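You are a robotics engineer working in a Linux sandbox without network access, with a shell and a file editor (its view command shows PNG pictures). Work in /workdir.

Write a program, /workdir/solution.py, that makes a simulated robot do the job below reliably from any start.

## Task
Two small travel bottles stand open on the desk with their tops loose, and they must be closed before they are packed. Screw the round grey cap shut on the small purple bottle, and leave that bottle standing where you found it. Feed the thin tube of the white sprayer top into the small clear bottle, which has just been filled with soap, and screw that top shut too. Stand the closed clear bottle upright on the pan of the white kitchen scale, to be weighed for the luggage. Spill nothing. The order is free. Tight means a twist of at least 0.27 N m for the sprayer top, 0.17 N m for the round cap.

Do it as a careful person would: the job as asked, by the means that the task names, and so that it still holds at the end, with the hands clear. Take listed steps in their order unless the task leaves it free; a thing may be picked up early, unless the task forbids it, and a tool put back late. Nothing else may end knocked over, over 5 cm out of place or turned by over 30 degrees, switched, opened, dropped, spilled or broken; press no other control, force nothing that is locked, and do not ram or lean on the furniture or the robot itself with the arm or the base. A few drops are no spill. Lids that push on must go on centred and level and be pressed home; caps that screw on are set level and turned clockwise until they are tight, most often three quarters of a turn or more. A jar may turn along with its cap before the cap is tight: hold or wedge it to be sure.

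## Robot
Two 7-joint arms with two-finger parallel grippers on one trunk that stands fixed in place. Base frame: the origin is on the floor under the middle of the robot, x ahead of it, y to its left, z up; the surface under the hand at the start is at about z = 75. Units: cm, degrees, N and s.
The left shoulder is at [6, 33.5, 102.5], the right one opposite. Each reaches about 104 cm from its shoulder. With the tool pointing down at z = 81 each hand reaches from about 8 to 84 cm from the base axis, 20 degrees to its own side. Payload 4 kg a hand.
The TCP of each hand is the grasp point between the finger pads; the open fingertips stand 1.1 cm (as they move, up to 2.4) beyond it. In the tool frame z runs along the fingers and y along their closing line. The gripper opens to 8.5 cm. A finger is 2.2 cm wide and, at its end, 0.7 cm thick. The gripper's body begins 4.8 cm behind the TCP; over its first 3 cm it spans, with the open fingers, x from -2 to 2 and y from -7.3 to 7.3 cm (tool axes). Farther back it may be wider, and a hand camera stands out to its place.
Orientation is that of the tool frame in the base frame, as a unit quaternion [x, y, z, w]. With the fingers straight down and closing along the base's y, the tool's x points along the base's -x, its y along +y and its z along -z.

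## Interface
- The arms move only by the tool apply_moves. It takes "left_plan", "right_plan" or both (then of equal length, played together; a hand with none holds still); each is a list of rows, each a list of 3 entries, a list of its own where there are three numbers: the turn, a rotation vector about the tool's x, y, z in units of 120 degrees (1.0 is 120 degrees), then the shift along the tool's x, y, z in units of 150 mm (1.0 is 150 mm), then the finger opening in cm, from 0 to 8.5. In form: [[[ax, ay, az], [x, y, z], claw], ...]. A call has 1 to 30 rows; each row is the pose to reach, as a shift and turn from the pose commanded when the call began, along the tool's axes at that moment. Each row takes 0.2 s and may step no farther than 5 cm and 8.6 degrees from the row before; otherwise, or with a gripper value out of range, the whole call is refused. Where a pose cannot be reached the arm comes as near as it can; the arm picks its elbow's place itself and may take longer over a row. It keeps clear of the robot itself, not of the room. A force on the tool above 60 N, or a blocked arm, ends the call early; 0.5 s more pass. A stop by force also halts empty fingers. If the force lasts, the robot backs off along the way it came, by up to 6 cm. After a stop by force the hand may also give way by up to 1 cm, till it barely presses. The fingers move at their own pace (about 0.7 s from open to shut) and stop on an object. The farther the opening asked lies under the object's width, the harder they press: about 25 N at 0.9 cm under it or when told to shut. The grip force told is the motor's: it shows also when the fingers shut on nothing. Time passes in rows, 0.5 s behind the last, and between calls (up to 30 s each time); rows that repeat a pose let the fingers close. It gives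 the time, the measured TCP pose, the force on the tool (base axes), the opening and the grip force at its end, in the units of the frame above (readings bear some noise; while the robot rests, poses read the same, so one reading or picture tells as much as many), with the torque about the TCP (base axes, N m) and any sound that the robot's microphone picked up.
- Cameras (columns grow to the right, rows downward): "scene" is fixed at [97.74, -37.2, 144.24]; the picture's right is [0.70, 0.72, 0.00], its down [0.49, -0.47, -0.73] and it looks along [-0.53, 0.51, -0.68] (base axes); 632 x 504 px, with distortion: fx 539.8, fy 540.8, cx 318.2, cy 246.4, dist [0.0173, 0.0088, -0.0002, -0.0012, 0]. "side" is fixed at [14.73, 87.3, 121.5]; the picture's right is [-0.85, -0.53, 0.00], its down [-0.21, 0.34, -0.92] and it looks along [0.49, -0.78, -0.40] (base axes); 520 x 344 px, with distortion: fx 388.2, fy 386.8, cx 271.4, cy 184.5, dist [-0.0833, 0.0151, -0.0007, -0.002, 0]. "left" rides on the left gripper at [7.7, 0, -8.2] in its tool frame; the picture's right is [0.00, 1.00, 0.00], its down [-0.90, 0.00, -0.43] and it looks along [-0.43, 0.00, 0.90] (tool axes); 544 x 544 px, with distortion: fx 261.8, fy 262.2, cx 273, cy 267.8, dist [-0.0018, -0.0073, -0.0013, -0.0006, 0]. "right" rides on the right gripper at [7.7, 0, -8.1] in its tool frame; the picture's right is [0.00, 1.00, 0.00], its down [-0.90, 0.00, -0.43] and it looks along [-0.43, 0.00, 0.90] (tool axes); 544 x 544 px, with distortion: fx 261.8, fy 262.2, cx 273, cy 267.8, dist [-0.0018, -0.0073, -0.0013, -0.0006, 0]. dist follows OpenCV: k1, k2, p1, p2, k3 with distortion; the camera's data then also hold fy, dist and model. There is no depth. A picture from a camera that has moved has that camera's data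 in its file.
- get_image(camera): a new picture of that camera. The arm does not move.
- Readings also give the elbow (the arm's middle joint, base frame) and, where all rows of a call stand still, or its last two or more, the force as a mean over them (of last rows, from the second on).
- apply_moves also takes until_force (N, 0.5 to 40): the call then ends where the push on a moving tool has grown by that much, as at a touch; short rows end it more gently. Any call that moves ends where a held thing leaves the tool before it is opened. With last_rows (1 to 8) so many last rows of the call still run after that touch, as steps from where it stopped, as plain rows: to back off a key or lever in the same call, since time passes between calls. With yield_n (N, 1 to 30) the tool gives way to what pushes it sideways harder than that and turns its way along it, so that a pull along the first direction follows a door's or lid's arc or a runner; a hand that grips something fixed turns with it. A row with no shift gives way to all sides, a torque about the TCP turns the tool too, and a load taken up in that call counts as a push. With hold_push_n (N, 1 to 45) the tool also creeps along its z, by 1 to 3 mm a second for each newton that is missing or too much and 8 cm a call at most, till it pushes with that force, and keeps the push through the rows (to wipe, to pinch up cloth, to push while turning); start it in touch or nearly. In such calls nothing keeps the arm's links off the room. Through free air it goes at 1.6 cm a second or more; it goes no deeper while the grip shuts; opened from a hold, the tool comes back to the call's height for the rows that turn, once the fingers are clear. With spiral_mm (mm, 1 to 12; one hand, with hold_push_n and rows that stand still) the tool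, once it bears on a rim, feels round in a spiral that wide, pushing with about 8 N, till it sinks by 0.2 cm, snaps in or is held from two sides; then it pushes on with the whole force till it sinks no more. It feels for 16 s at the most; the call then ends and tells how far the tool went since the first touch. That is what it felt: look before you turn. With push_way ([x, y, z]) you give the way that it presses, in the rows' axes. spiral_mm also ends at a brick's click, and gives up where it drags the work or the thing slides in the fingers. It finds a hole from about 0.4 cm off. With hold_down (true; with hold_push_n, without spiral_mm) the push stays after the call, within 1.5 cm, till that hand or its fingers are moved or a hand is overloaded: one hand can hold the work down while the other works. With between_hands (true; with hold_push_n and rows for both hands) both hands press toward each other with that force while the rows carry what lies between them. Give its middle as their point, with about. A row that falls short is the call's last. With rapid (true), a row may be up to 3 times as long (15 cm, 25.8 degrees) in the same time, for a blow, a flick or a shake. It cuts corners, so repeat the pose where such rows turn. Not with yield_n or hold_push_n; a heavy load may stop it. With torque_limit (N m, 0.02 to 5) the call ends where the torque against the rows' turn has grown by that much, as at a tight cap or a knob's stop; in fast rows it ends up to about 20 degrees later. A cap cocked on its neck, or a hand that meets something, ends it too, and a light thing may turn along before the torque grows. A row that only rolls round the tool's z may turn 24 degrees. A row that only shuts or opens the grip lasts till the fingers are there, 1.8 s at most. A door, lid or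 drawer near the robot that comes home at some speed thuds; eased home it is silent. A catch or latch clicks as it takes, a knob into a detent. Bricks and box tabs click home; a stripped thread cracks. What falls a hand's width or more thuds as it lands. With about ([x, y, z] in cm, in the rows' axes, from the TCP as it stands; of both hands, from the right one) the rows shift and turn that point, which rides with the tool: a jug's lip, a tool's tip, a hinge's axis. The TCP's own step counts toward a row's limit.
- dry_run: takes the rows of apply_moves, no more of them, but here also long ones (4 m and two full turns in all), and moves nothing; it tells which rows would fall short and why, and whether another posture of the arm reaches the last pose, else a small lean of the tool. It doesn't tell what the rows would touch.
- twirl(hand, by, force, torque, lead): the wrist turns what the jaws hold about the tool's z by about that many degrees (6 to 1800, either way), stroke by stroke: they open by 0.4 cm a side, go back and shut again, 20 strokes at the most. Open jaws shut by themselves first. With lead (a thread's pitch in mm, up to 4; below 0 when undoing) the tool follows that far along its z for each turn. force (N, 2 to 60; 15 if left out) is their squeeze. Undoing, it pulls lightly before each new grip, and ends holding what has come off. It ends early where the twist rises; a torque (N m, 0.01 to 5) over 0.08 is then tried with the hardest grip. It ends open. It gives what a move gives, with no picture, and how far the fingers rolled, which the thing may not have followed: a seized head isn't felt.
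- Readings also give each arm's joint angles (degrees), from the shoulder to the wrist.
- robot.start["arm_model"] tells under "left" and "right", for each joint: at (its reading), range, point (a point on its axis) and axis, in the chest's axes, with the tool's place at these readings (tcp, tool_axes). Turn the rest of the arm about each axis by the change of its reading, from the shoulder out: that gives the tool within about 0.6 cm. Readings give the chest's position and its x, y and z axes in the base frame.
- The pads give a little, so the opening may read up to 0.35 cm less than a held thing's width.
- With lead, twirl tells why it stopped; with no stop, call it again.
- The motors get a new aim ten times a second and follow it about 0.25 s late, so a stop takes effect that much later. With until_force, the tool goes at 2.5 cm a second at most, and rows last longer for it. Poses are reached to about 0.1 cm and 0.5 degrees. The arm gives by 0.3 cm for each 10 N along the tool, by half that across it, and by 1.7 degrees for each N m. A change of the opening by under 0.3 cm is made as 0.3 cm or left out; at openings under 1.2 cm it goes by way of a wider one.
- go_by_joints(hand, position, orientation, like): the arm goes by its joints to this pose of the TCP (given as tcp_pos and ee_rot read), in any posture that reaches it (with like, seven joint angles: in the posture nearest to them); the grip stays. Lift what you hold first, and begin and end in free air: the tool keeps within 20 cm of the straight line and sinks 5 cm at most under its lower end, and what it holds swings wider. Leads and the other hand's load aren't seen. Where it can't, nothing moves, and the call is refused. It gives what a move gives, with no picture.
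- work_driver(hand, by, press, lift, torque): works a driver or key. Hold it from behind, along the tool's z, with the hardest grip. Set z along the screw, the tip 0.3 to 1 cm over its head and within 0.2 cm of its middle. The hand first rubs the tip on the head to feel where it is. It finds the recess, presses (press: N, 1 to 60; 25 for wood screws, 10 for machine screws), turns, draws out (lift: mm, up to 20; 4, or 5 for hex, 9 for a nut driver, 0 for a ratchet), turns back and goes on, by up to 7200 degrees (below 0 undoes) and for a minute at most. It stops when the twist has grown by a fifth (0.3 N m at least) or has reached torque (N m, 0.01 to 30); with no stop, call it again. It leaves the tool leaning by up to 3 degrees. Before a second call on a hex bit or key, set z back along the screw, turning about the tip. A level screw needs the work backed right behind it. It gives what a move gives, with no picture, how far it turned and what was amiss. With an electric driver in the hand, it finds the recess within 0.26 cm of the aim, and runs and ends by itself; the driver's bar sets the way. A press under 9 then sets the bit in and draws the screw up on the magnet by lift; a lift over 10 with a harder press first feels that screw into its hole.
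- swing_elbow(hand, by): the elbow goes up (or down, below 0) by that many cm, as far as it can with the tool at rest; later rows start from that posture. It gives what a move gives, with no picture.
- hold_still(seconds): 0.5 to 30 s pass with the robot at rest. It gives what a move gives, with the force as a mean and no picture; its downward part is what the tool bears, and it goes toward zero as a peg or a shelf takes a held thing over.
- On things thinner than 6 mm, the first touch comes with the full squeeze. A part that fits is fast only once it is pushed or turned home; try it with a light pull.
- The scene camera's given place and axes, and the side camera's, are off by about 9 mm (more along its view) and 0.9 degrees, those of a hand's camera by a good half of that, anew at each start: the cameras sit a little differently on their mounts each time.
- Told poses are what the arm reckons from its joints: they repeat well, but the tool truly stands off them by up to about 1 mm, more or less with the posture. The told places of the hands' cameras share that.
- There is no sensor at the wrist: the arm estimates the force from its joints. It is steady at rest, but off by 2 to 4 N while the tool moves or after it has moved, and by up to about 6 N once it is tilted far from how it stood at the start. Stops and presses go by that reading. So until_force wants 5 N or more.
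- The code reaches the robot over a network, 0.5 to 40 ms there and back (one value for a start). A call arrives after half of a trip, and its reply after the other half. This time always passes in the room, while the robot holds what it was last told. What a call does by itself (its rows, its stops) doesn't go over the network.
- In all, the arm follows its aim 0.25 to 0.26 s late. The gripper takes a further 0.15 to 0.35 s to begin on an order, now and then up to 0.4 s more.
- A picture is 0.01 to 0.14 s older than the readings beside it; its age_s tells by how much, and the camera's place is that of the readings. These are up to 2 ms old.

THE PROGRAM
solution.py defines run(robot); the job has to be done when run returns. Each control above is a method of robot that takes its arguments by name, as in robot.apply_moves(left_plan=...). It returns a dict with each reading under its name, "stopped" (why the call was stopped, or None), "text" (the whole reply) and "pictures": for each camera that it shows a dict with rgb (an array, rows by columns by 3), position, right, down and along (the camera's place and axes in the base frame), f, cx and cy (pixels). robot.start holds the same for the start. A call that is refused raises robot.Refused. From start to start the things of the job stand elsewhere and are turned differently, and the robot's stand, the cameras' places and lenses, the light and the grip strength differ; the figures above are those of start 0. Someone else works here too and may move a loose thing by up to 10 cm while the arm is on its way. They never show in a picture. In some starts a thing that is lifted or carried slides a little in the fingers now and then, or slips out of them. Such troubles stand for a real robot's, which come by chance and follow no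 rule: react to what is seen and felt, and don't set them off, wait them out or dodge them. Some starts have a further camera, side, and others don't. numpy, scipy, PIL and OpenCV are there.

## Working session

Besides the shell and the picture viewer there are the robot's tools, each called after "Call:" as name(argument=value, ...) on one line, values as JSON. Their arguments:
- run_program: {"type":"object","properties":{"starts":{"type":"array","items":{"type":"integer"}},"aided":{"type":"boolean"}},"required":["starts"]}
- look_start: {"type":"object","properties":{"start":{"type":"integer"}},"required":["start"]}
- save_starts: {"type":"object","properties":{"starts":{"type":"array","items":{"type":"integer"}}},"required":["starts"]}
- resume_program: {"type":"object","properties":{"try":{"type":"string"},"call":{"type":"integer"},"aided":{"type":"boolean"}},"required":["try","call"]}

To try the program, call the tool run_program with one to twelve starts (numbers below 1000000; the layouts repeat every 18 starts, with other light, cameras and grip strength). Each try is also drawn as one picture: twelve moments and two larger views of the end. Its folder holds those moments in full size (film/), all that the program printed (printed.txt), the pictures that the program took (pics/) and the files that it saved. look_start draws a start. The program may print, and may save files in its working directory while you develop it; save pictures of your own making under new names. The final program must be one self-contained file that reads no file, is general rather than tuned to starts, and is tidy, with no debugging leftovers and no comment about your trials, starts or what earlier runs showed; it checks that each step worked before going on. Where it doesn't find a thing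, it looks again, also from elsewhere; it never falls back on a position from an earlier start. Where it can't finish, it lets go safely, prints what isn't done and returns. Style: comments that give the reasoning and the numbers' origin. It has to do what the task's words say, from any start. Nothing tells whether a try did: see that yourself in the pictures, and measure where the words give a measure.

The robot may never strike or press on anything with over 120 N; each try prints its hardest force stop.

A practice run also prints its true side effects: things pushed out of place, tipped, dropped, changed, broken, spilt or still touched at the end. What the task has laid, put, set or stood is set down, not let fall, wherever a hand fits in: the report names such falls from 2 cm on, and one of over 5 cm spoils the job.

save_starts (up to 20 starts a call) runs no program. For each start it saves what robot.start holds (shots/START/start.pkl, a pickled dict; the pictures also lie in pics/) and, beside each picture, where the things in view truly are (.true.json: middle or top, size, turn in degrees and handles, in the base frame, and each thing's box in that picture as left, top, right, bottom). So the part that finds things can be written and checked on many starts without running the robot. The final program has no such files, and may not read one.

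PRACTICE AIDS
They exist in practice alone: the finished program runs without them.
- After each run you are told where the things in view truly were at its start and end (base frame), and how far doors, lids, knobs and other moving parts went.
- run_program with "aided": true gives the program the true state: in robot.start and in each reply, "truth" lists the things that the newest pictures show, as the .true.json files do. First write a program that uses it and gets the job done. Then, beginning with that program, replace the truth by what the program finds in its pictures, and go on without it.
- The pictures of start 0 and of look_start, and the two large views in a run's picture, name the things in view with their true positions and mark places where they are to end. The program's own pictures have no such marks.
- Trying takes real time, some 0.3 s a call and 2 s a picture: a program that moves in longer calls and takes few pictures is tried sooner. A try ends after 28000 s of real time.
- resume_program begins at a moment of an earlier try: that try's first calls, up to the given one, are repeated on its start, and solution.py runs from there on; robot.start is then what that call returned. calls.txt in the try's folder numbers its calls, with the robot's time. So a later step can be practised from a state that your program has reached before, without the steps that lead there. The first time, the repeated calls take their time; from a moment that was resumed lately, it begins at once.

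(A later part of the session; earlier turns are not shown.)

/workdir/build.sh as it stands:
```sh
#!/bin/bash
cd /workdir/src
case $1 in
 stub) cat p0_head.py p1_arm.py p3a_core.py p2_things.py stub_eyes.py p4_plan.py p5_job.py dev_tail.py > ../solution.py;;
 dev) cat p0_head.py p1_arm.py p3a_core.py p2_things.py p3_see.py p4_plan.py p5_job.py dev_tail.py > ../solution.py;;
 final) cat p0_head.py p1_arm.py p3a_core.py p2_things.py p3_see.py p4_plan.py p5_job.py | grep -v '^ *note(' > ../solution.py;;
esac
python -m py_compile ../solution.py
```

```bash
cd /workdir; cat src/p1_arm.py src/p2_things.py
```

```text
# ------------------------------------------------------------------------------------------------
# The arm: its joints, the room it takes up, and its moves
# ------------------------------------------------------------------------------------------------

class Chain:
    """Kinematics of one arm, from the start's arm_model. All methods take many postures at once."""

    LEVER = 30.0            # cm that one radian of turn counts for: about the length of the hand
    SWIVELS = (0, 20, 40)   # of the elbow, from straight up outward

    def __init__(self, start, side):
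        model = start["arm_model"][side]
        chest, origin = np.array(start["chest axes"]).T, np.array(start["chest position"])
        self.at, self.range = np.array(model["at"]), np.array(model["range"])
        self.points = np.array(model["point"]) @ chest.T + origin
        self.axes = unit(np.array(model["axis"]) @ chest.T)
        self.cross = np.array([np.cross(np.eye(3), a) for a in self.axes])
        self.tcp = chest @ model["tcp"] + origin
        self.tool = Rotation.from_matrix(chest @ np.array(model["tool_axes"]).T).as_matrix()
        self.shoulder = self.points[1]
        self.lengths = np.linalg.norm(np.diff([*self.points[1::2], self.tcp], axis=0), axis=1)
        # With all joints at 0 the arm stands straight up, and they turn about z and y by turns.
        # The two arms are mirror images, so their z joints count opposite ways.
        s = np.sign(self.axes[0, 2])
        self.sense = np.array([s, 1, -s, 1, -s, 1, -s])
        joints = Rotation.identity()
        for axis, angle in zip("zyzyzyz", self.at * self.sense):
            joints = joints * Rotation.from_euler(axis, angle, degrees=True)
        self.flange = joints.inv() * Rotation.from_matrix(self.tool)

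    def forward(self, q):
        """The tool's pose, and a point on each joint's axis with that axis."""
        R, t = np.tile(np.eye(3), (len(q), 1, 1)), np.zeros((len(q), 3))
        points, axes = np.empty((len(q), 7, 3)), np.empty((len(q), 7, 3))
        for i, K in enumerate(self.cross):
            points[:, i], axes[:, i] = R @ self.points[i] + t, R @ self.axes[i]
            a = np.radians(q[:, i] - self.at[i])[:, None, None]
            R = R @ (np.eye(3) + np.sin(a) * K + (1 - np.cos(a)) * (K @ K))
            t = points[:, i] - R @ self.points[i]
        return Pose(R @ self.tcp + t, R @ self.tool), points, axes

    def solve(self, goal, q, rounds=4):
        """Damped least squares from q on, much as the robot follows rows. Gives q and the miss."""
        for _ in range(rounds):
            tool, points, axes = self.forward(q)
            twist = Rotation.from_matrix(goal.R @ np.swapaxes(tool.R, 1, 2)).as_rotvec()
            miss = np.hstack([goal.p - tool.p, self.LEVER * twist])
            Jt = np.concatenate([np.cross(axes, tool.p[:, None] - points), self.LEVER * axes], 2)
            step = Jt @ np.linalg.solve(np.swapaxes(Jt, 1, 2) @ Jt + 2 * np.eye(6), miss[:, :, None])
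            step = np.degrees(step[:, :, 0])
            q = q + step / np.maximum(1, np.abs(step).max(1, keepdims=True) / 20)
        return q, np.linalg.norm(miss, axis=1)

    def postures(self, goal):
        """For each goal, the postures with the elbow at each of SWIVELS and the wrist bent either way.

        Shoulder and wrist are ball joints to within about a centimetre, which solve then makes good.
        """
        upper, fore, reach = self.lengths
        line = goal.p - reach * goal.R[:, :, 2] - self.shoulder
        span = np.clip(np.linalg.norm(line, axis=1, keepdims=True), upper - fore + 1, upper + fore - 0.1)
        at_shoulder = np.arccos((upper ** 2 + span ** 2 - fore ** 2) / (2 * upper * span))
        bend = np.degrees(np.arccos((span ** 2 - upper ** 2 - fore ** 2) / (2 * upper * fore)))
        line, found = unit(line), []
        for swivel in self.SWIVELS:
            hinge = Rotation.from_rotvec(-np.sign(self.shoulder[1]) * swivel * line, degrees=True).apply(
                unit(np.cross(UP, line)))
            along = Rotation.from_rotvec(-at_shoulder * hinge).apply(line)
            arm = Rotation.from_matrix(np.stack([np.cross(hinge, along), hinge, along], 2))
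            first = arm.as_euler("ZYZ", degrees=True)
            first = np.where(np.abs(first[:, 2:]) > 100, first * [1, -1, 1] + [180, 0, 180], first)
            wrist = (arm * Rotation.from_euler("y", bend, degrees=True)).inv() * Rotation.from_matrix(goal.R)
            last = (wrist * self.flange.inv()).as_euler("ZYZ", degrees=True)
            found += [np.hstack([first, bend, twin]) for twin in (last, last * [1, -1, 1] + [180, 0, 180])]
        q = wrap(np.stack(found, 1) * self.sense)
        goal = Pose(np.repeat(goal.p, len(found), 0), np.repeat(goal.R, len(found), 0))
        return wrap(self.solve(goal, q.reshape(-1, 7))[0]).reshape(q.shape)

    def trunk_gap(self, joints):
        """How much farther the links keep off the robot's mast, its other shoulder and the beam between
        the shoulders than they must; nearer than that, the robot refuses the move."""
        x, y, z = np.moveaxis(link_points(joints), -1, 0)
        ahead, aside, height = self.shoulder
        return np.min([np.hypot(x, y) - 14.3, np.hypot(x - ahead, y + aside) - 12, np.hypot(x - ahead, z - height) - 9],
                      axis=(0, -1))

    def strain(self, q):
        """How awkward postures are: 0 when easy, infinite within 6 degrees of a joint's stop."""
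        room = np.minimum(q - self.range[:, 0], self.range[:, 1] - q)
        cost = (np.maximum(0, 1 - room / [40, 25, 40, 20, 45, 20, 45]) ** 2).sum(-1) * 4
        cost += 2 * np.maximum(0, 1 - np.abs(q[..., 5]) / 25) ** 2      # a straight wrist is singular,
        cost += 2 * np.maximum(0, 1 - q[..., 1] / 20) ** 2              # an upright upper arm too,
        cost += 3 * np.maximum(0, 1 - (q[..., 3] - 12) / 25) ** 2       # and so is a straight elbow
        return np.where((room.min(-1) < 6) | (q[..., 3] < 15), np.inf, cost)


def fingertip(opening):
    """How far the fingertips stand beyond the TCP: they swing on links 5.7 long, from 1.1 to 2.4."""
    return np.sqrt(5.715 ** 2 - (opening / 2 - 0.6) ** 2) - 3.3


def hand_boxes(opening):
    """The hand as boxes in the tool frame, rows of (x0, y0, z0), (x1, y1, z1); y counts both ways."""
    half, tip = opening / 2, fingertip(opening)
    return np.array([
        [(-1.1, half, tip - 3.8), (1.1, half + 0.8, tip)],                      # pad
        [(-0.8, half, tip - 3.8), (0.8, half + 1.5, tip - 1.2)],                # back of the pad
        [(-2.0, half, -4.8), (2.0, half + 2.8, tip - 3.4)],                     # finger links
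        [(-2.0, 0.0, -9.0), (2.0, 6.4 + 0.9 * (opening / WIDE) ** 2, -4.6)],    # palm and knuckles
        [(-3.7, 0.0, -16.5), (3.7, 3.7, -7.8)],                                 # motor housing
        [(-5.6, 0.0, -12.0), (0.0, 2.0, -8.0)],                                 # plug on the underside
        [(0.0, 0.0, -11.5), (10.0, 1.4, -8.0)],                                 # camera on its bracket
        [(0.0, 0.0, -16.5), (7.5, 4.5, -14.3)]])                                # module on the wrist


def box_points(boxes, count):
    """A lattice of count points a side in each box, and their mirror images in y."""
    steps = np.linspace(0, 1, count)
    lattice = np.stack(np.meshgrid(steps, steps, steps), -1).reshape(-1, 3)
    points = (boxes[:, :1] + lattice * (boxes[:, 1:] - boxes[:, :1])).reshape(-1, 3)
    return np.vstack([points, points * [1, -1, 1]])


def box_gaps(boxes, local):
    """Distance from points in the tool frame to the nearest box."""
    local = np.stack([local[..., 0], np.abs(local[..., 1]), local[..., 2]], -1)[..., None, :]
    out = np.maximum(np.maximum(boxes[:, 0] - local, local - boxes[:, 1]), 0)
    return np.sqrt((out * out).sum(-1).min(-1))


LINK_RADIUS = 4.8       # of the arm's tubes and joints


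def link_points(joints):
    """Centres of the balls that stand for the arm from the elbow to the gripper's flange."""
    parts = np.linspace(0, 1, 8)[:, None]
    elbow, wrist, flange = (joints[..., None, i, :] for i in (3, 5, 6))
    return np.concatenate([elbow + parts * (wrist - elbow),
                           wrist + parts[::2] * 0.85 * (flange - wrist)], -2)


class Room:
    """What a hand must keep off: the desk, the scale, points on things, and balls of the other arm."""

    def __init__(self, points, balls=None, scale=None):
        self.points, self.scale = np.asarray(points, np.float32).reshape(-1, 3), scale
        self.balls = np.zeros((0, 3)) if balls is None else balls

    def with_arm(self, chain, q, opening):
        tool, joints, _ = chain.forward(q[None])
        hand = box_points(hand_boxes(opening), 4) @ tool.R[0].T + tool.p[0]
        return Room(np.vstack([self.points, hand]), np.vstack([self.balls, link_points(joints)[0]]), self.scale)

    def hand_gap(self, tool, boxes):
        """The least clearance of the hand at each of these poses."""
        corners = box_points(boxes, 2) @ np.swapaxes(tool.R, 1, 2) + tool.p[:, None]
        pads = np.arange(corners.shape[1]) % (8 * len(boxes)) < 8       # they may come 0.2 over the desk
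        gaps = (corners[..., 2] - floor_under(corners, self.scale, 0.5) + 0.55 * pads).min(1)
        boxes = boxes.astype(np.float32)
        for i, (p, R) in enumerate(zip(*tool)):
            for points, radius in ((self.points, 0.0), (self.balls, LINK_RADIUS)):
                local = ((points - p) @ R).astype(np.float32)
                near = local[(np.abs(local - [2, 0, -7]) < np.array([11, 10, 13]) + radius).all(1)]
                if len(near):
                    gaps[i] = min(gaps[i], box_gaps(boxes, near).min() - radius)
        return gaps

    def link_gap(self, joints):
        """The least clearance of the arm's links in each of these postures."""
        own = link_points(joints)
        gaps = (own[..., 2] - DESK).min(-1)
        gaps = np.minimum(gaps, 76.0 - np.abs(own[..., 1]).max(-1))     # no farther out than needed
        # The robot refuses to bring its arms within about 3.5 of each other.
        for points, radius in ((self.points[::3], 0.0), (self.balls, LINK_RADIUS + 3.0)):
            if len(points):
                square = (own ** 2).sum(-1)[..., None] + (points ** 2).sum(-1) - 2 * own @ points.T
                gaps = np.minimum(gaps, np.sqrt(np.maximum(square.min((-2, -1)), 0)) - radius)
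        return gaps - LINK_RADIUS


MARGIN = 0.7            # least clearance; things are placed to about 0.2 and the arm to 0.1
Plan = namedtuple("Plan", "cost index route first last")    # first, last: postures at the route's ends


class Hand:
    """One arm with its gripper. link.reading is the robot's latest reply."""

    def __init__(self, link, side):
        self.link, self.side = link, side
        self.chain = Chain(link.reading, side)
        self.asked = WIDE           # the opening last asked for
        self.held = None            # the thing between the fingers,
        self.in_hand = None         # its pose in the tool frame,
        self.taken_by = None        # and the plan by which it was taken
        self.barred = []            # postures that the arm could not get to
        self.way_out = []           # poses that lead back up to SAFE_HEIGHT, the nearest last

    def read(self, name):
        return np.array(self.link.reading[f"{self.side}_{name}"], float)

    @property
    def pose(self):
        return Pose(self.read("tcp_pos"), Rotation.from_quat(self.read("ee_rot")).as_matrix())

    @property
    def joints(self):
        return self.read("joint angles")

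    @property
    def opening(self):
        return float(self.read("opening"))

    def rows(self, poses):
        here = self.pose
        return [[(turn_between(here.R, s.R) / 120).tolist(), ((s.p - here.p) @ here.R / 15).tolist(),
                 self.asked] for s in poses]

    def play(self, rows, **options):
        return self.link.call("apply_moves", **{self.side + "_plan": rows}, **options)["stopped"]

    def grip(self, opening):
        self.asked = float(opening)
        self.play([[[0, 0, 0], [0, 0, 0], self.asked]])
        return self.opening

    def move(self, *goals, step=3.0, angle=8.0):
        """Go through the goals in straight lines, step cm a row at most."""
        poses = [self.pose]
        for goal in goals:
            poses += between(poses[-1], goal, step, angle)
        for i in range(1, len(poses), 30):
            stopped = self.play(self.rows(poses[i:i + 30]))
            if stopped:
                raise Setback(f"the {self.side} hand was stopped: {stopped}")
            # A move that begins while the hand presses on something ends up to 1 off.
            if np.linalg.norm(self.pose.p - poses[i:i + 30][-1].p) > 1.4:
                raise Setback(f"the {self.side} hand fell short of its goal")

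    def roll(self, angle):
        """Turn about the tool's z. In rows of over 10 degrees the elbow would join in and wander off."""
        angles = np.linspace(0, angle, int(abs(angle) / 10) + 2)[1:]
        stopped = self.play([[[0, 0, a / 120], [0, 0, 0], self.asked] for a in angles])
        if stopped:
            raise Setback(f"the {self.side} hand was stopped: {stopped}")

    def choose(self, routes, boxes, room, extra=0.0, start=None, margin=MARGIN):
        """Plans for those routes (lists of poses) that the arm can follow, the easiest first.

        extra is each route's own cost. With start the arm must begin from that posture.
        """
        paths, costs, kept = [], [], []
        for i, route in enumerate(routes):
            if room.hand_gap(stacked(route[1:]), boxes).min() < margin:
                continue
            path = route[:1] + [s for a, b in zip(route, route[1:]) for s in between(a, b, 2.5, 12)]
            gap = room.hand_gap(stacked(path), boxes).min()
            if gap >= margin:
                paths.append(path)
                costs.append(np.broadcast_to(extra, len(routes))[i] + max(0.0, 1.8 - gap) * 1.5)
                kept.append(i)
        if not paths:
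            return []
        if start is None:
            first = self.chain.postures(stacked([path[0] for path in paths]))
        else:
            first = np.tile(start, (len(paths), 1, 1))
        kinds = first.shape[1]
        q = first = first.reshape(-1, 7)
        worst = np.zeros(len(q))
        for posture in self.barred:
            worst[np.abs(first - posture)[:, :4].max(1) < 8] = np.inf
        for k in range(max(map(len, paths))):
            goal = stacked([path[min(k, len(path) - 1)] for path in paths for _ in range(kinds)])
            before = q
            q, miss = self.chain.solve(goal, q)
            joints = self.chain.forward(q)[1]
            blocked = ((miss > 0.3) | (np.abs(q - before).max(1) > 40)
                       | (room.link_gap(joints) < 1.5) | (self.chain.trunk_gap(joints) < 0))
            worst = np.maximum(worst, np.where(blocked, np.inf, self.chain.strain(q)))
        total = worst + np.repeat(costs, kinds) + np.abs(first - self.joints).max(1) / 200
        total += 0.25 * (np.arange(len(q)) % kinds // 2)        # an outward elbow only where it helps
        best = total.reshape(-1, kinds).argmin(1) + kinds * np.arange(len(paths))
        plans = [Plan(total[j], i, routes[i], first[j], q[j]) for i, j in zip(kept, best) if total[j] < np.inf]
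        return sorted(plans, key=lambda plan: plan.cost)

    def is_free(self, corners, boxes, room):
        """Whether the path through these postures stays up high and off the other arm."""
        q = np.vstack([np.linspace(a, b, int(np.abs(b - a).max() / 4) + 2) for a, b in zip(corners, corners[1:])])
        if (q < self.chain.range[:, 0] + 2).any() or (q > self.chain.range[:, 1] - 2).any():
            return False
        tool, joints, _ = self.chain.forward(q)
        points = box_points(boxes, 2) @ np.swapaxes(tool.R, 1, 2) + tool.p[:, None]
        # Beyond the things of the job stands taller clutter, and behind the hands the robot's trunk.
        height = (points[..., 2] - DESK - np.clip(points[..., 0] - 82, 0, 10)).min(1) - SAFE_HEIGHT + 1.5
        behind = points[..., 0].min(1) - 16
        for gaps in (lambda: height, lambda: behind, lambda: self.chain.trunk_gap(joints),
                     lambda: room.link_gap(joints) - 1.5, lambda: room.hand_gap(tool, boxes) - 2):
            gaps = gaps()
            if gaps.min() < min(0.0, gaps[0] - 0.2, gaps[-1] - 0.2):     # the ends may be tighter
                return False
        return True

    def travel(self, goal, posture, boxes, room):
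        """Go to a pose at SAFE_HEIGHT by the joints, by way of one other posture if need be."""
        spread = np.random.default_rng(0).normal(size=(400, 7)) * [25, 20, 20, 25, 40, 35, 40]
        spread *= np.linspace(0.2, 1.5, len(spread))[:, None]
        detours = [None] + list(spread + [0, -10, 0, 0, 0, 0, 0])      # leaning back lifts the hand
        refusals = 0
        for detour in detours:
            here = self.joints
            corners = [here, posture] if detour is None else [here, (here + posture) / 2 + detour, posture]
            if not self.is_free(corners, boxes, room):
                continue
            try:
                for a, b in zip(corners, corners[1:]):
                    self.hop(a, b, goal if b is posture else None)
                return
            except Refusal:
                refusals += 1
                if refusals > 5:
                    break
        self.barred.append(posture)
        raise Setback(f"no free way for the {self.side} arm")

    def hop(self, a, b, goal):
        """Follow the joints' straight line in short hops, so that the robot keeps to that line."""
        count = int(np.abs((b - a) / [45, 45, 45, 45, 70, 45, 100]).max()) + 1
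        for k, q in enumerate(np.linspace(a, b, count + 1)[1:], 1):
            tool = self.chain.forward(q[None])[0]
            p, R = goal if goal is not None and k == count else (tool.p[0], tool.R[0])
            reply = self.link.call("go_by_joints", hand=self.side, position=p.tolist(), like=q.tolist(),
                                   orientation=Rotation.from_matrix(R).as_quat().tolist())
            if reply["stopped"]:
                raise Setback(f"the {self.side} arm was stopped: {reply['stopped']}")


class Link:
    """The robot and its latest readings."""

    def __init__(self, robot):
        self.robot, self.reading = robot, robot.start

    def call(self, name, **arguments):
        try:
            self.reading = getattr(self.robot, name)(**arguments)
        except self.robot.Refused as reason:
            raise Refusal(f"{name} was refused: {reason}") from None
        return self.reading


# ------------------------------------------------------------------------------------------------
# The things of the job. Their measures were taken from close pictures; z runs along a thing's axis.
# ------------------------------------------------------------------------------------------------

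class Thing:
    """hull: points that a hand must keep off. outline: its edges. spots: places on it and their tints.

    OPEN: how far the fingers open for it. WIDTHS: between these the opening reads when they hold it.
    FOUND, STILL_THERE: the least verdicts of a search of the desk and of a close look; they lie
    between what the thing itself scores and what anything else on the desk does.
    """

    REACH = 96.0            # from the robot's axis: farther out no hand could take it
    yaws = (0.0,)           # to try in a search; one will do for a round thing that stands
    yaw_per_cm = 0.0        # the turn that shifts its outline about as much as 1 cm does
    rest = Pose(np.zeros(3), np.eye(3))     # how it lies on a surface, at a yaw of 0

    def __init__(self):
        self.pose = None    # while it is not known, or sits on a bottle
        self.circle = (np.zeros(2), self.REACH)     # where to search for it

    def forget(self, within=None):
        """Give up its pose; it will be sought within that distance of it, or else anywhere in reach."""
        self.circle = (self.row(self.pose)[:2], within) if within else (np.zeros(2), self.REACH)
        self.pose = None

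    @property
    def place(self):
        return None if self.pose is None else self.pose.p

    def points(self):
        return self.hull @ self.pose.R.T + self.pose.p

    def resting(self, rows, scale):
        """The poses for rows of x, y and yaw, on the desk or on the scale."""
        yaw = turn(rows[:, 2:] * UP)
        foot = np.column_stack([rows[:, :2], np.zeros(len(rows))])
        foot[:, 2] = floor_under(foot, scale)
        return Pose(foot + yaw @ self.rest.p, yaw @ self.rest.R)

    def lying(self, row, scale):
        return Pose(*(part[0] for part in self.resting(row[None], scale)))

    def row(self, pose):
        """The other way round: x, y and yaw of a pose."""
        yaw = pose.R @ self.rest.R.T
        return np.append((pose.p - yaw @ self.rest.p)[:2], azimuth_of(yaw[:, 0]))


class Top(Thing):
    """seat: its pose on its bottle before it is turned. THREAD, SINK: how far it then turns and sinks.

    It is tight once the twist has reached TWIST (N m) at PULLS strokes in a row. The wrist's reading
    strays, so that is 0.15 or more over the twist that the task asks for.
    """

    REACH = 88.0            # it is taken from above


class Cap(Top):
    """Its place is the middle of its rim."""

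    name, radius = "round cap", 1.52
    OPEN, WIDTHS = 5.4, (2.7, 3.3)
    FOUND, STILL_THERE = 1.1, 0.62
    seat, THREAD, SINK = Pose(6.65 * UP, np.eye(3)), 350.0, 0.28
    TWIST, PULLS = 0.32, 2
    hull = circles(1.55, (0.4, 1.7, 3.0))
    head = in_air = outline = np.vstack([wall(1.51, 0, 2.4, 5), ring(1.5, 0, 20, NEAR), ring(1.51, 3.05, 24, FAR, 0.6)])
    # It is a shade bluer than the desk round it.
    spots = [(circles(0.6, (0.8, 2.2), 3), "lilac", 0.6), (circles(3.1, (1.5,), 8), "lilac", -0.6),
             (circles(0.6, (0.8, 2.2), 3), "pale", 0.5)]


class Sprayer(Top):
    """Its place is the middle of its ribbed collar; z runs along the tube."""

    name, radius = "sprayer top", 1.22
    OPEN, WIDTHS = 4.2, (1.6, 2.7)
    FOUND, STILL_THERE = 0.7, 0.47
    TUBE = 6.65             # from the collar's middle to the tube's tip
    seat, THREAD, SINK = Pose(7.9 * UP, turn([180, 0, 0])), 530.0, 0.42
    TWIST, PULLS = 0.45, 3  # its seal gives by some degrees after the first pull
    yaws, yaw_per_cm = np.arange(0.0, 360.0, 15.0), 20.0
    rest = Pose(1.29 * UP, turn([0, 83, 0]))        # on its collar and its hood, the tube 7 degrees up
    hull = np.vstack([circles(1.22, (-0.65, 0.65)), circles(1.0, (-3.0, -2.2, -1.4)),
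                      circles(0.3, np.linspace(1.5, TUBE, 7), 3)])
    head = np.vstack([wall(1.24, -0.6, 0.6, 3), ring(1.18, 0.67, 12, NEAR), ring(1.17, -0.6, 12, NEAR),
                      wall(0.9, -2.9, -0.8, 4), ring(0.93, -3.02, 10), ring(0.58, -2.55, 6)])
    outline = np.vstack([head, wall(0.32, 0.9, 1.7, 2), wall(0.12, 2.0, 6.6, 8)])
    in_air = np.vstack([outline, wall(0.12, 2.0, 6.65, 14)])       # off the white desk the tube shows well
    spots = [(circles(0.7, (-0.3, 0.2), 4), "pale", 0.2)]


class Bottle(Thing):
    """Its place is the middle of its foot."""

    OPEN = 6.6

    def __init__(self, name, radius, mouth, top, body, neck, spots, verdicts):
        super().__init__()
        self.FOUND, self.STILL_THERE = verdicts
        self.WIDTHS = (2 * radius - 0.45, 2 * radius + 0.2)
        self.name, self.radius, self.mouth, self.top = name, radius, mouth, top
        self.body, self.neck, self.spots = np.vstack(body), np.vstack(neck), spots
        self.capped = self.tight = False
        self.turned = None  # how far its top has been turned, from when that was brought over it

    @property
    def hull(self):
        own = circles(self.radius, np.linspace(0.5, self.mouth, 8))
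        return np.vstack([own, self.top.hull @ self.top.seat.R.T + self.top.seat.p]) if self.capped else own

    @property
    def outline(self):
        if not self.capped:
            return np.vstack([self.body, self.neck])
        return np.vstack([self.body, moved(self.top.head, shifted(self.top.seat, -self.tight * self.top.SINK * UP))])


def purple_bottle(top):
    return Bottle("purple bottle", 1.6, 7.5, top,
                  body=[wall(1.6, 0.3, 5.5, 7), ring(1.6, 5.5, 20, NEAR), ring(1.6, 0.3, 16, NEAR)],
                  neck=[ring(0.94, 7.52, 20), wall(0.97, 6.8, 7.5, 1)],
                  spots=[(circles(0.8, (0.8, 2.0, 3.2), 4), "violet", 0.5)], verdicts=(0.85, 0.55))


def clear_bottle(top):
    return Bottle("clear bottle", 1.45, 7.8, top,
                  body=[wall(1.38, 0.2, 5.3, 8), ring(1.45, 0.3, 16, NEAR), ring(1.32, 2.85, 16), ring(1.4, 5.5, 12)],
                  neck=[ring(0.92, 6.5, 10), ring(0.9, 7.7, 16)],
                  spots=[(circles(0.6, (2.0, 2.8), 4), "soap", 0.3)], verdicts=(0.63, 0.43))


class Scale(Thing):
    """Its place is the middle of its foot; x runs from its display to its far end."""

    name = "kitchen scale"
    LENGTH, WIDTH, HEIGHT = 22.0, 17.0, 1.8
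    FOUND, STILL_THERE = 0.75, 0.5
    PAN = np.array([1.8, 0.0, HEIGHT])          # the middle of the part behind the display and the key
    KEY = np.array([-8.65, -5.45, HEIGHT])
    yaws, yaw_per_cm, radius = np.arange(0.0, 360.0, 6.0), 6.0, 1.0
    rest = Pose(-KEY * [1, 1, 0], np.eye(3))    # a search turns it about its black key
    hull = frame(LENGTH, WIDTH, (0, 0, HEIGHT), 16, 0.0)[:, :3]
    outline = np.vstack([moved(ring(0.9, 0.1, 16), Pose(KEY, np.eye(3))), frame(2.3, 6.0, (-8.6, 0, HEIGHT), 5, 0.1),
                         frame(LENGTH, WIDTH, (0, 0, HEIGHT), 8, 2.5)])
    spots = [(KEY + circles(0.65, (0.1,), 6), "dark", 0.2), (KEY + circles(1.6, (0.0,), 6), "pale", 0.2)]

    @property
    def pan(self):
        return self.pose.p + self.pose.R @ self.PAN

    def covers(self, points, margin):
        local = np.abs((points - self.pose.p) @ self.pose.R)
        return (local[..., 0] < self.LENGTH / 2 + margin) & (local[..., 1] < self.WIDTH / 2 + margin)


def floor_under(points, scale, margin=0.0):
    """The height of what things stand on there: the scale, if it is known, or the desk."""
    if scale is None or scale.pose is None:
        return DESK
    return DESK + scale.HEIGHT * scale.covers(points, margin)
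```

```bash
cd /workdir; ./build.sh final; wc -l solution.py; cp solution.py dev/final_v3.py; (nohup python dev/mc.py plain 0 120 > dev/mc_plain.txt 2>&1 &) ; free -m; nproc
```

```text
1779 solution.py
               total        used        free      shared  buff/cache   available
Mem:            3984         365        3549          13         296        3619
Swap:              0           0           0
2
```

Call:
run_program(starts=[54,55,56,60,64,69])

```text
start 54: the program ran to its end; ended at 434 s after 174 calls; force stops 0; side effects: none; picture: runs/030_start54/film.png
truly, at the start (base frame, cm): cooling lotion bottle middle [61.6, 26.1, 78.7], turned -15.0 degrees; travel spray bottle middle [71.3, -15.9, 78.9], turned -140.0 degrees; kitchen scale pan top [59.8, 47.2, 76.8], turned -90.0 degrees; kitchen scale tare button middle [49.4, 41.7, 76.9], slid to -0.0 (shut 0.0, open 0.2); round cap middle [52.0, -7.0, 76.5], turned -90.0 degrees; kitchen scale middle [58.0, 47.2, 75.9], turned -90.0 degrees; clear sprayer hood middle [66.5, -2.1, 76.1], turned -24.0 degrees; sprayer button middle [66.5, -2.2, 76.1], slid to -0.0 (shut 0.0, open 0.4); sprayer top middle [69.1, 1.7, 76.6], turned -24.0 degrees; crumpled tissue middle [82.2, 31.9, 75.7], its own corners [[75.5, 33.2, 76.0], [80.8, 25.4, 75.8], [88.8, 29.9, 75.6], [85.3, 38.6, 75.5]], 74% lying open; right desk drawer middle [59.0, -0.3, 64.9], slid to 0.0 (shut 0.0, open 35.0)
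truly, at the end (base frame, cm): cooling lotion bottle middle [61.5, 26.0, 78.7], turned -26.0 degrees; travel spray bottle middle [59.2, 47.6, 80.7], turned -128.0 degrees; kitchen scale pan top [59.8, 47.2, 76.8], turned -90.0 degrees; clear sprayer hood middle [59.2, 47.6, 86.1], turned -52.0 degrees; sprayer button middle [59.2, 47.6, 86.3], slid to -0.0 (shut 0.0, open 0.4); sprayer top middle [59.2, 47.6, 81.6], turned -52.0 degrees; kitchen scale tare button middle [49.4, 41.7, 76.9], slid to -0.0 (shut 0.0, open 0.2); kitchen scale middle [58.0, 47.2, 75.9], turned -90.0 degrees; round cap middle [61.5, 26.0, 82.9], turned 29.0 degrees; tissue middle [80.8, 52.9, 75.4], its own corners [[76.0, 62.9, 75.0], [72.9, 44.3, 75.4], [78.8, 51.2, 76.1], [89.7, 60.4, 75.1]], 85% lying open; pocket tissue pack middle [76.8, 70.2, 76.1], turned 10.0 degrees; crumpled tissue middle [82.2, 31.9, 75.7], its own corners [[75.5, 33.2, 76.0], [80.8, 25.4, 75.8], [88.8, 29.9, 75.6], [85.3, 38.6, 75.5]], 74% lying open; hair tie crimp middle [88.3, 43.0, 75.2], turned 135.0 degrees; hair tie middle [88.5, 41.5, 75.2]
truly, parts that move: kitchen scale tare button slides from 0 (shut) to 2 (open) mm: -0 at the start, -0 to -0 on the way, -0 at the end; sprayer button slides from 0 (shut) to 4 (open) mm: -0 at the start, -0 to -0 on the way, -0 at the end; right desk drawer slides from 0 (shut) to 350 (open) mm: 0 at the start, 0 to 0 on the way, 0 at the end; hand soap pump slides from 0 (shut) to 13 (open) mm: -0 at the start, -0 to -0 on the way, -0 at the end; laptop lid turns from 0 (shut) to 135 (open) degrees: -0 at the start, -0 to -0 on the way, -0 at the end

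start 55: the program ran to its end; ended at 429 s after 177 calls; force stops 0; side effects: none; picture: runs/030_start55/film.png
truly, at the start (base frame, cm): cooling lotion bottle middle [68.8, 9.7, 78.7], turned 44.0 degrees; travel spray bottle middle [86.1, -8.6, 78.9], turned -11.0 degrees; kitchen scale pan top [64.8, 36.8, 76.8], turned -90.0 degrees; round cap middle [57.0, -7.0, 76.5], turned -90.0 degrees; kitchen scale tare button middle [54.4, 31.3, 76.9], slid to -0.0 (shut 0.0, open 0.2); kitchen scale middle [63.0, 36.8, 75.9], turned -90.0 degrees; clear sprayer hood middle [71.5, -2.1, 76.1], turned -24.0 degrees; sprayer button middle [71.5, -2.2, 76.1], slid to -0.0 (shut 0.0, open 0.4); sprayer top middle [74.1, 1.7, 76.6], turned -24.0 degrees
truly, at the end (base frame, cm): cooling lotion bottle middle [68.7, 9.6, 78.7], turned 41.0 degrees; travel spray bottle middle [64.8, 36.9, 80.7], turned -24.0 degrees; kitchen scale pan top [64.8, 36.8, 76.8], turned -90.0 degrees; clear sprayer hood middle [64.8, 36.9, 86.1], turned -96.0 degrees; sprayer button middle [64.8, 36.9, 86.3], slid to -0.0 (shut 0.0, open 0.4); sprayer top middle [64.8, 36.9, 81.6], turned -96.0 degrees; kitchen scale tare button middle [54.4, 31.3, 76.9], slid to -0.0 (shut 0.0, open 0.2); kitchen scale middle [63.0, 36.8, 75.9], turned -90.0 degrees; round cap middle [68.7, 9.6, 82.9], turned 9.0 degrees; crumpled tissue middle [87.2, 31.9, 75.7], its own corners [[80.5, 33.2, 76.0], [85.8, 25.4, 75.8], [93.8, 29.9, 75.6], [90.3, 38.6, 75.5]], 74% lying open; left desk drawer middle [64.0, 64.6, 64.9], slid to 0.0 (shut 0.0, open 35.0); tissue middle [85.8, 52.9, 75.4], its own corners [[81.0, 62.9, 75.0], [77.9, 44.3, 75.4], [83.8, 51.2, 76.1], [94.7, 60.4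, 75.1]], 85% lying open; hair tie middle [93.5, 41.5, 75.2]
truly, parts that move: kitchen scale tare button slides from 0 (shut) to 2 (open) mm: -0 at the start, -0 to -0 on the way, -0 at the end; sprayer button slides from 0 (shut) to 4 (open) mm: -0 at the start, -0 to -0 on the way, -0 at the end; right desk drawer slides from 0 (shut) to 350 (open) mm: 0 at the start, 0 to 0 on the way, 0 at the end; hand soap pump slides from 0 (shut) to 13 (open) mm: -0 at the start, -0 to -0 on the way, -0 at the end; left desk drawer slides from 0 (shut) to 350 (open) mm: 0 at the start, 0 to 0 on the way, 0 at the end; laptop lid turns from 0 (shut) to 135 (open) degrees: -0 at the start, -0 to -0 on the way, -0 at the end; lamp neck turns from -25 (shut) to 20 (open) degrees: 0 at the start, 0 to 0 on the way, 0 at the end; lamp head turns from -30 (shut) to 45 (open) degrees: 0 at the start, 0 to 0 on the way, 0 at the end

start 56: the program ran to its end; ended at 414 s after 175 calls; force stops 0; side effects: none; picture: runs/030_start56/film.png
truly, at the start (base frame, cm): cooling lotion bottle middle [43.4, 3.9, 78.7], turned -97.0 degrees; travel spray bottle middle [76.7, -12.1, 78.9], turned -172.0 degrees; kitchen scale pan top [59.8, 15.9, 76.8], turned -90.0 degrees; round cap middle [52.0, -7.0, 76.5], turned -90.0 degrees; kitchen scale tare button middle [49.4, 10.4, 76.9], slid to -0.0 (shut 0.0, open 0.2); kitchen scale middle [58.0, 15.9, 75.9], turned -90.0 degrees; clear sprayer hood middle [66.5, -2.1, 76.1], turned -24.0 degrees; sprayer button middle [66.5, -2.2, 76.1], slid to -0.0 (shut 0.0, open 0.4); sprayer top middle [69.1, 1.7, 76.6], turned -24.0 degrees
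truly, at the end (base frame, cm): cooling lotion bottle middle [43.4, 3.9, 78.7], turned -97.0 degrees; travel spray bottle middle [59.8, 15.7, 80.7], turned -105.0 degrees; kitchen scale pan top [59.8, 15.9, 76.8], turned -90.0 degrees; clear sprayer hood middle [59.8, 15.7, 86.1], turned 29.0 degrees; sprayer button middle [59.8, 15.7, 86.3], slid to -0.0 (shut 0.0, open 0.4); sprayer top middle [59.8, 15.7, 81.6], turned 29.0 degrees; round cap middle [43.4, 3.9, 82.9], turned -120.0 degrees; kitchen scale tare button middle [49.4, 10.4, 76.9], slid to -0.0 (shut 0.0, open 0.2); kitchen scale middle [58.0, 15.9, 75.9], turned -90.0 degrees; right desk drawer middle [59.0, -0.3, 64.9], slid to 0.0 (shut 0.0, open 35.0); crumpled tissue middle [82.2, 31.9, 75.7], its own corners [[75.5, 33.2, 76.0], [80.8, 25.4, 75.8], [88.8, 29.9, 75.6], [85.3, 38.6, 75.5]], 74% lying open
truly, parts that move: kitchen scale tare button slides from 0 (shut) to 2 (open) mm: -0 at the start, -0 to -0 on the way, -0 at the end; sprayer button slides from 0 (shut) to 4 (open) mm: -0 at the start, -0 to -0 on the way, -0 at the end; right desk drawer slides from 0 (shut) to 350 (open) mm: 0 at the start, 0 to 0 on the way, 0 at the end; hand soap pump slides from 0 (shut) to 13 (open) mm: -0 at the start, -0 to -0 on the way, -0 at the end; laptop lid turns from 0 (shut) to 135 (open) degrees: -0 at the start, -0 to -0 on the way, -0 at the end

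start 60: the program ran to its end; ended at 424 s after 174 calls; force stops 0; side effects: none; picture: runs/030_start60/film.png
truly, at the start (base frame, cm): cooling lotion bottle middle [68.0, 5.6, 78.7], turned -70.0 degrees; travel spray bottle middle [76.5, -15.9, 78.9], turned 142.0 degrees; kitchen scale pan top [64.8, 40.9, 76.8], turned -90.0 degrees; round cap middle [57.0, -12.0, 76.5], turned -90.0 degrees; clear sprayer hood middle [71.5, -7.1, 76.1], turned -24.0 degrees; sprayer button middle [71.5, -7.2, 76.1], slid to -0.0 (shut 0.0, open 0.4); sprayer top middle [74.1, -3.3, 76.6], turned -24.0 degrees; kitchen scale tare button middle [54.4, 35.4, 76.9], slid to -0.0 (shut 0.0, open 0.2); right desk drawer middle [64.0, -5.3, 64.9], slid to 0.0 (shut 0.0, open 35.0)
truly, at the end (base frame, cm): cooling lotion bottle middle [67.9, 5.6, 78.7], turned -76.0 degrees; travel spray bottle middle [64.9, 40.9, 80.7], turned 120.0 degrees; kitchen scale pan top [64.8, 40.9, 76.8], turned -90.0 degrees; clear sprayer hood middle [64.9, 40.9, 86.1], turned -79.0 degrees; sprayer button middle [64.9, 40.9, 86.3], slid to -0.0 (shut 0.0, open 0.4); sprayer top middle [64.9, 40.9, 81.6], turned -79.0 degrees; kitchen scale tare button middle [54.4, 35.4, 76.9], slid to -0.0 (shut 0.0, open 0.2); kitchen scale middle [63.0, 40.9, 75.9], turned -90.0 degrees; tissue middle [85.8, 47.9, 75.4], its own corners [[81.0, 57.9, 75.0], [77.9, 39.3, 75.4], [83.8, 46.2, 76.1], [94.7, 55.4, 75.1]], 85% lying open; round cap middle [67.9, 5.6, 82.9], turned -6.0 degrees; crumpled tissue middle [87.2, 26.9, 75.7], its own corners [[80.5, 28.2, 76.0], [85.8, 20.4, 75.8], [93.8, 24.9, 75.6], [90.3, 33.6, 75.5]], 74% lying open; pocket tissue pack middle [81.8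, 65.2, 76.1], turned 10.0 degrees; hair tie middle [93.5, 36.5, 75.2]
truly, parts that move: sprayer button slides from 0 (shut) to 4 (open) mm: -0 at the start, -0 to -0 on the way, -0 at the end; kitchen scale tare button slides from 0 (shut) to 2 (open) mm: -0 at the start, -0 to -0 on the way, -0 at the end; right desk drawer slides from 0 (shut) to 350 (open) mm: 0 at the start, 0 to 0 on the way, 0 at the end; left desk drawer slides from 0 (shut) to 350 (open) mm: 0 at the start, 0 to 0 on the way, 0 at the end; laptop lid turns from 0 (shut) to 135 (open) degrees: -0 at the start, -0 to -0 on the way, -0 at the end; hand soap pump slides from 0 (shut) to 13 (open) mm: -0 at the start, -0 to -0 on the way, -0 at the end; lamp neck turns from -25 (shut) to 20 (open) degrees: 0 at the start, 0 to 0 on the way, 0 at the end; lamp head turns from -30 (shut) to 45 (open) degrees: 0 at the start, 0 to 0 on the way, 0 at the end

start 64: the program ran to its end; ended at 556 s after 263 calls; force stops 0; side effects: none; picture: runs/030_start64/film.png
truly, at the start (base frame, cm): cooling lotion bottle middle [58.1, -31.5, 78.7], turned 142.0 degrees; travel spray bottle middle [78.5, -7.6, 78.9], turned 138.0 degrees; kitchen scale pan top [59.8, 10.8, 76.8], turned -90.0 degrees; kitchen scale tare button middle [49.4, 5.3, 76.9], slid to -0.0 (shut 0.0, open 0.2); kitchen scale middle [58.0, 10.8, 75.9], turned -90.0 degrees; round cap middle [52.0, -12.0, 76.5], turned -90.0 degrees; sprayer top middle [69.1, -3.3, 76.6], turned -24.0 degrees; sprayer button middle [66.5, -7.2, 76.1], slid to -0.0 (shut 0.0, open 0.4); clear sprayer hood middle [66.5, -7.1, 76.1], turned -24.0 degrees; right desk drawer middle [59.0, -5.3, 64.9], slid to 0.0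 (shut 0.0, open 35.0)
truly, at the end (base frame, cm): cooling lotion bottle middle [58.2, -31.4, 78.7], turned 144.0 degrees; travel spray bottle middle [59.7, 10.6, 80.7], turned 158.0 degrees; kitchen scale pan top [59.8, 10.8, 76.8], turned -90.0 degrees; kitchen scale tare button middle [49.4, 5.3, 76.9], slid to -0.0 (shut 0.0, open 0.2); clear sprayer hood middle [59.7, 10.6, 86.1], turned 2.0 degrees; sprayer button middle [59.7, 10.6, 86.3], slid to -0.0 (shut 0.0, open 0.4); sprayer top middle [59.7, 10.6, 81.6], turned 2.0 degrees; kitchen scale middle [58.0, 10.8, 75.9], turned -90.0 degrees; round cap middle [58.2, -31.4, 82.9], turned -169.0 degrees; right desk drawer middle [59.0, -5.3, 64.9], slid to 0.0 (shut 0.0, open 35.0); crumpled tissue middle [82.2, 26.9, 75.7], its own corners [[75.5, 28.2, 76.0], [80.8, 20.4, 75.8], [88.8, 24.9, 75.6], [85.3, 33.6, 75.5]], 74% lying open
truly, parts that move: kitchen scale tare button slides from 0 (shut) to 2 (open) mm: -0 at the start, -0 to -0 on the way, -0 at the end; sprayer button slides from 0 (shut) to 4 (open) mm: -0 at the start, -0 to -0 on the way, -0 at the end; right desk drawer slides from 0 (shut) to 350 (open) mm: 0 at the start, 0 to 0 on the way, 0 at the end; laptop lid turns from 0 (shut) to 135 (open) degrees: -0 at the start, -0 to -0 on the way, -0 at the end; hand soap pump slides from 0 (shut) to 13 (open) mm: -0 at the start, -0 to -0 on the way, -0 at the end
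Trouble in closing the purple bottle where it was found: the purple bottle is not where it was
Trouble in closing the clear bottle: no way to feed the tube in

start 69: the program ran to its end; ended at 435 s after 180 calls; force stops 0; side effects: none; picture: runs/030_start69/film.png
truly, at the start (base frame, cm): cooling lotion bottle middle [66.6, 2.3, 78.7], turned -90.0 degrees; travel spray bottle middle [86.6, -11.3, 78.9], turned -173.0 degrees; kitchen scale pan top [64.8, 13.7, 76.8], turned -90.0 degrees; round cap middle [57.0, -12.0, 76.5], turned -90.0 degrees; kitchen scale tare button middle [54.4, 8.2, 76.9], slid to -0.0 (shut 0.0, open 0.2); kitchen scale middle [63.0, 13.7, 75.9], turned -90.0 degrees; clear sprayer hood middle [71.5, -7.1, 76.1], turned -24.0 degrees; sprayer button middle [71.5, -7.2, 76.1], slid to -0.0 (shut 0.0, open 0.4); sprayer top middle [74.1, -3.3, 76.6], turned -24.0 degrees
truly, at the end (base frame, cm): cooling lotion bottle middle [66.5, 2.2, 78.7], turned -98.0 degrees; travel spray bottle middle [64.4, 14.2, 80.7], turned 167.0 degrees; kitchen scale pan top [64.8, 13.7, 76.8], turned -90.0 degrees; kitchen scale tare button middle [54.4, 8.3, 76.9], slid to -0.0 (shut 0.0, open 0.2); clear sprayer hood middle [64.4, 14.2, 86.1], turned -109.0 degrees; sprayer button middle [64.4, 14.2, 86.3], slid to -0.0 (shut 0.0, open 0.4); sprayer top middle [64.4, 14.2, 81.6], turned -109.0 degrees; kitchen scale middle [63.0, 13.7, 75.9], turned -90.0 degrees; round cap middle [66.5, 2.2, 82.9], turned 44.0 degrees; right desk drawer middle [64.0, -5.3, 64.9], slid to 0.0 (shut 0.0, open 35.0); crumpled tissue middle [87.2, 26.9, 75.7], its own corners [[80.5, 28.2, 76.0], [85.8, 20.4, 75.8], [93.8, 24.9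, 75.6], [90.3, 33.6, 75.5]], 74% lying open
truly, parts that move: kitchen scale tare button slides from 0 (shut) to 2 (open) mm: -0 at the start, -0 to -0 on the way, -0 at the end; sprayer button slides from 0 (shut) to 4 (open) mm: -0 at the start, -0 to -0 on the way, -0 at the end; right desk drawer slides from 0 (shut) to 350 (open) mm: 0 at the start, 0 to 0 on the way, 0 at the end; left desk drawer slides from 0 (shut) to 350 (open) mm: 0 at the start, 0 to 0 on the way, 0 at the end; laptop lid turns from 0 (shut) to 135 (open) degrees: -0 at the start, -0 to -0 on the way, -0 at the end; hand soap pump slides from 0 (shut) to 13 (open) mm: -0 at the start, -0 to -0 on the way, -0 at the end
```

View /workdir/runs/030_start64/film.png

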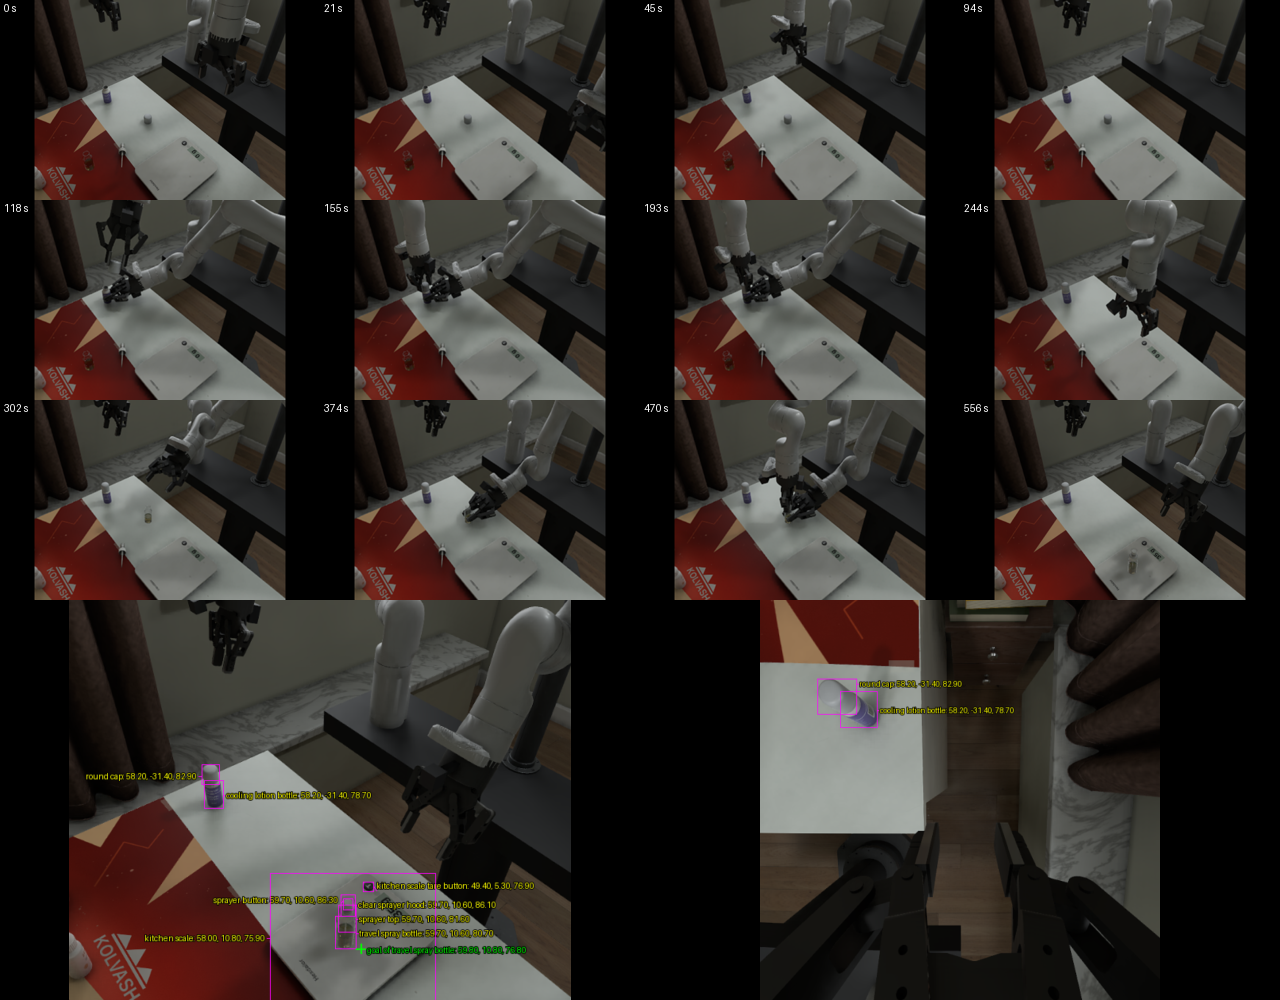

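```bash
cd /workdir; cat dev/mc_plain.txt | cut -c1-420; ls runs/030_start64; awk '{print substr($0,1,130)}' runs/030_start64/calls.txt | sed -n 1,12p; ls runs/030_start64/pics | wc -l
```

```text
0 FAIL n79 5s ki[53  1] pu[46 18] cl[89 -1] sp[72 -6] ro[ 57 -12]  ['clear bottle: no two hands get at the clear bottle and its top', 'standing the clear bottle on the scale: it is not closed', 'Not done: clear bottle (no two hands get at the clear bottle and its top)', 'Not done: standing the clear bottle on the scale (it is not closed)']
12 ok n137 4s ki[49  1] pu[ 45 -17] cl[73 -4] sp[ 68 -10] ro[ 52 -17] {('r', 'purple bottle'): 33} 
30 FAIL n79 1s ki[44 -2] pu[ 57 -19] cl[ 66 -15] sp[ 62 -10] ro[ 47 -17]  ['clear bottle: no two hands get at the clear bottle and its top', 'standing the clear bottle on the scale: it is not closed', 'Not done: clear bottle (no two hands get at the clear bottle and its top)', 'Not done: standing the clear bottle on the scale (it is not closed)']
43 FAIL n78 8s ki[40  0] pu[47 -8] cl[76 13] sp[68 -6] ro[ 52 -12]  ['clear bottle: no two hands get at the clear bottle and its top', 'standing the clear bottle on the scale: it is not closed', 'Not done: clear bottle (no two hands get at the clear bottle and its top)', 'Not done: standing the clear bottle on the scale (it is not closed)']
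78 FAIL n76 2s ki[54 19] pu[ 66 -11] cl[ 83 -10] sp[72 -6] ro[ 57 -12]  ['clear bottle: no two hands get at the clear bottle and its top', 'standing the clear bottle on the scale: it is not closed', 'Not done: clear bottle (no two hands get at the clear bottle and its top)', 'Not done: standing the clear bottle on the scale (it is not closed)']
87 FAIL n77 2s ki[49  6] pu[53 -7] cl[72 -4] sp[68 -6] ro[ 52 -12]  ['clear bottle: no two hands get at the clear bottle and its top', 'standing the clear bottle on the scale: it is not closed', 'Not done: clear bottle (no two hands get at the clear bottle and its top)', 'Not done: standing the clear bottle on the scale (it is not closed)']
107 FAIL n78 2s ki[44 18] pu[54 -3] cl[65 -9] sp[62 -6] ro[ 47 -12]  ['clear bottle: no two hands get at the clear bottle and its top', 'standing the clear bottle on the scale: it is not closed', 'Not done: clear bottle (no two hands get at the clear bottle and its top)', 'Not done: standing the clear bottle on the scale (it is not closed)']
118 ok n174 10s ki[49 15] pu[46  4] cl[70  7] sp[68  0] ro[52 -7] {('l', 'round cap'): 129, ('l', 'purple bottle'): 129} ['standing the clear bottle on the scale: no way for the clear bottle']
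114 of 120
calls.txt
film
film.png
pics
printed.txt
solution.py
1 5.4 s go_by_joints
2 10.9 s go_by_joints
3 16.1 s go_by_joints
4 21.2 s go_by_joints
5 21.2 s get_image
6 23.3 s go_by_joints
7 25.2 s go_by_joints
8 25.2 s get_image
9 27.6 s go_by_joints
10 27.6 s get_image
11 30.1 s go_by_joints
12 30.1 s get_image
154
```

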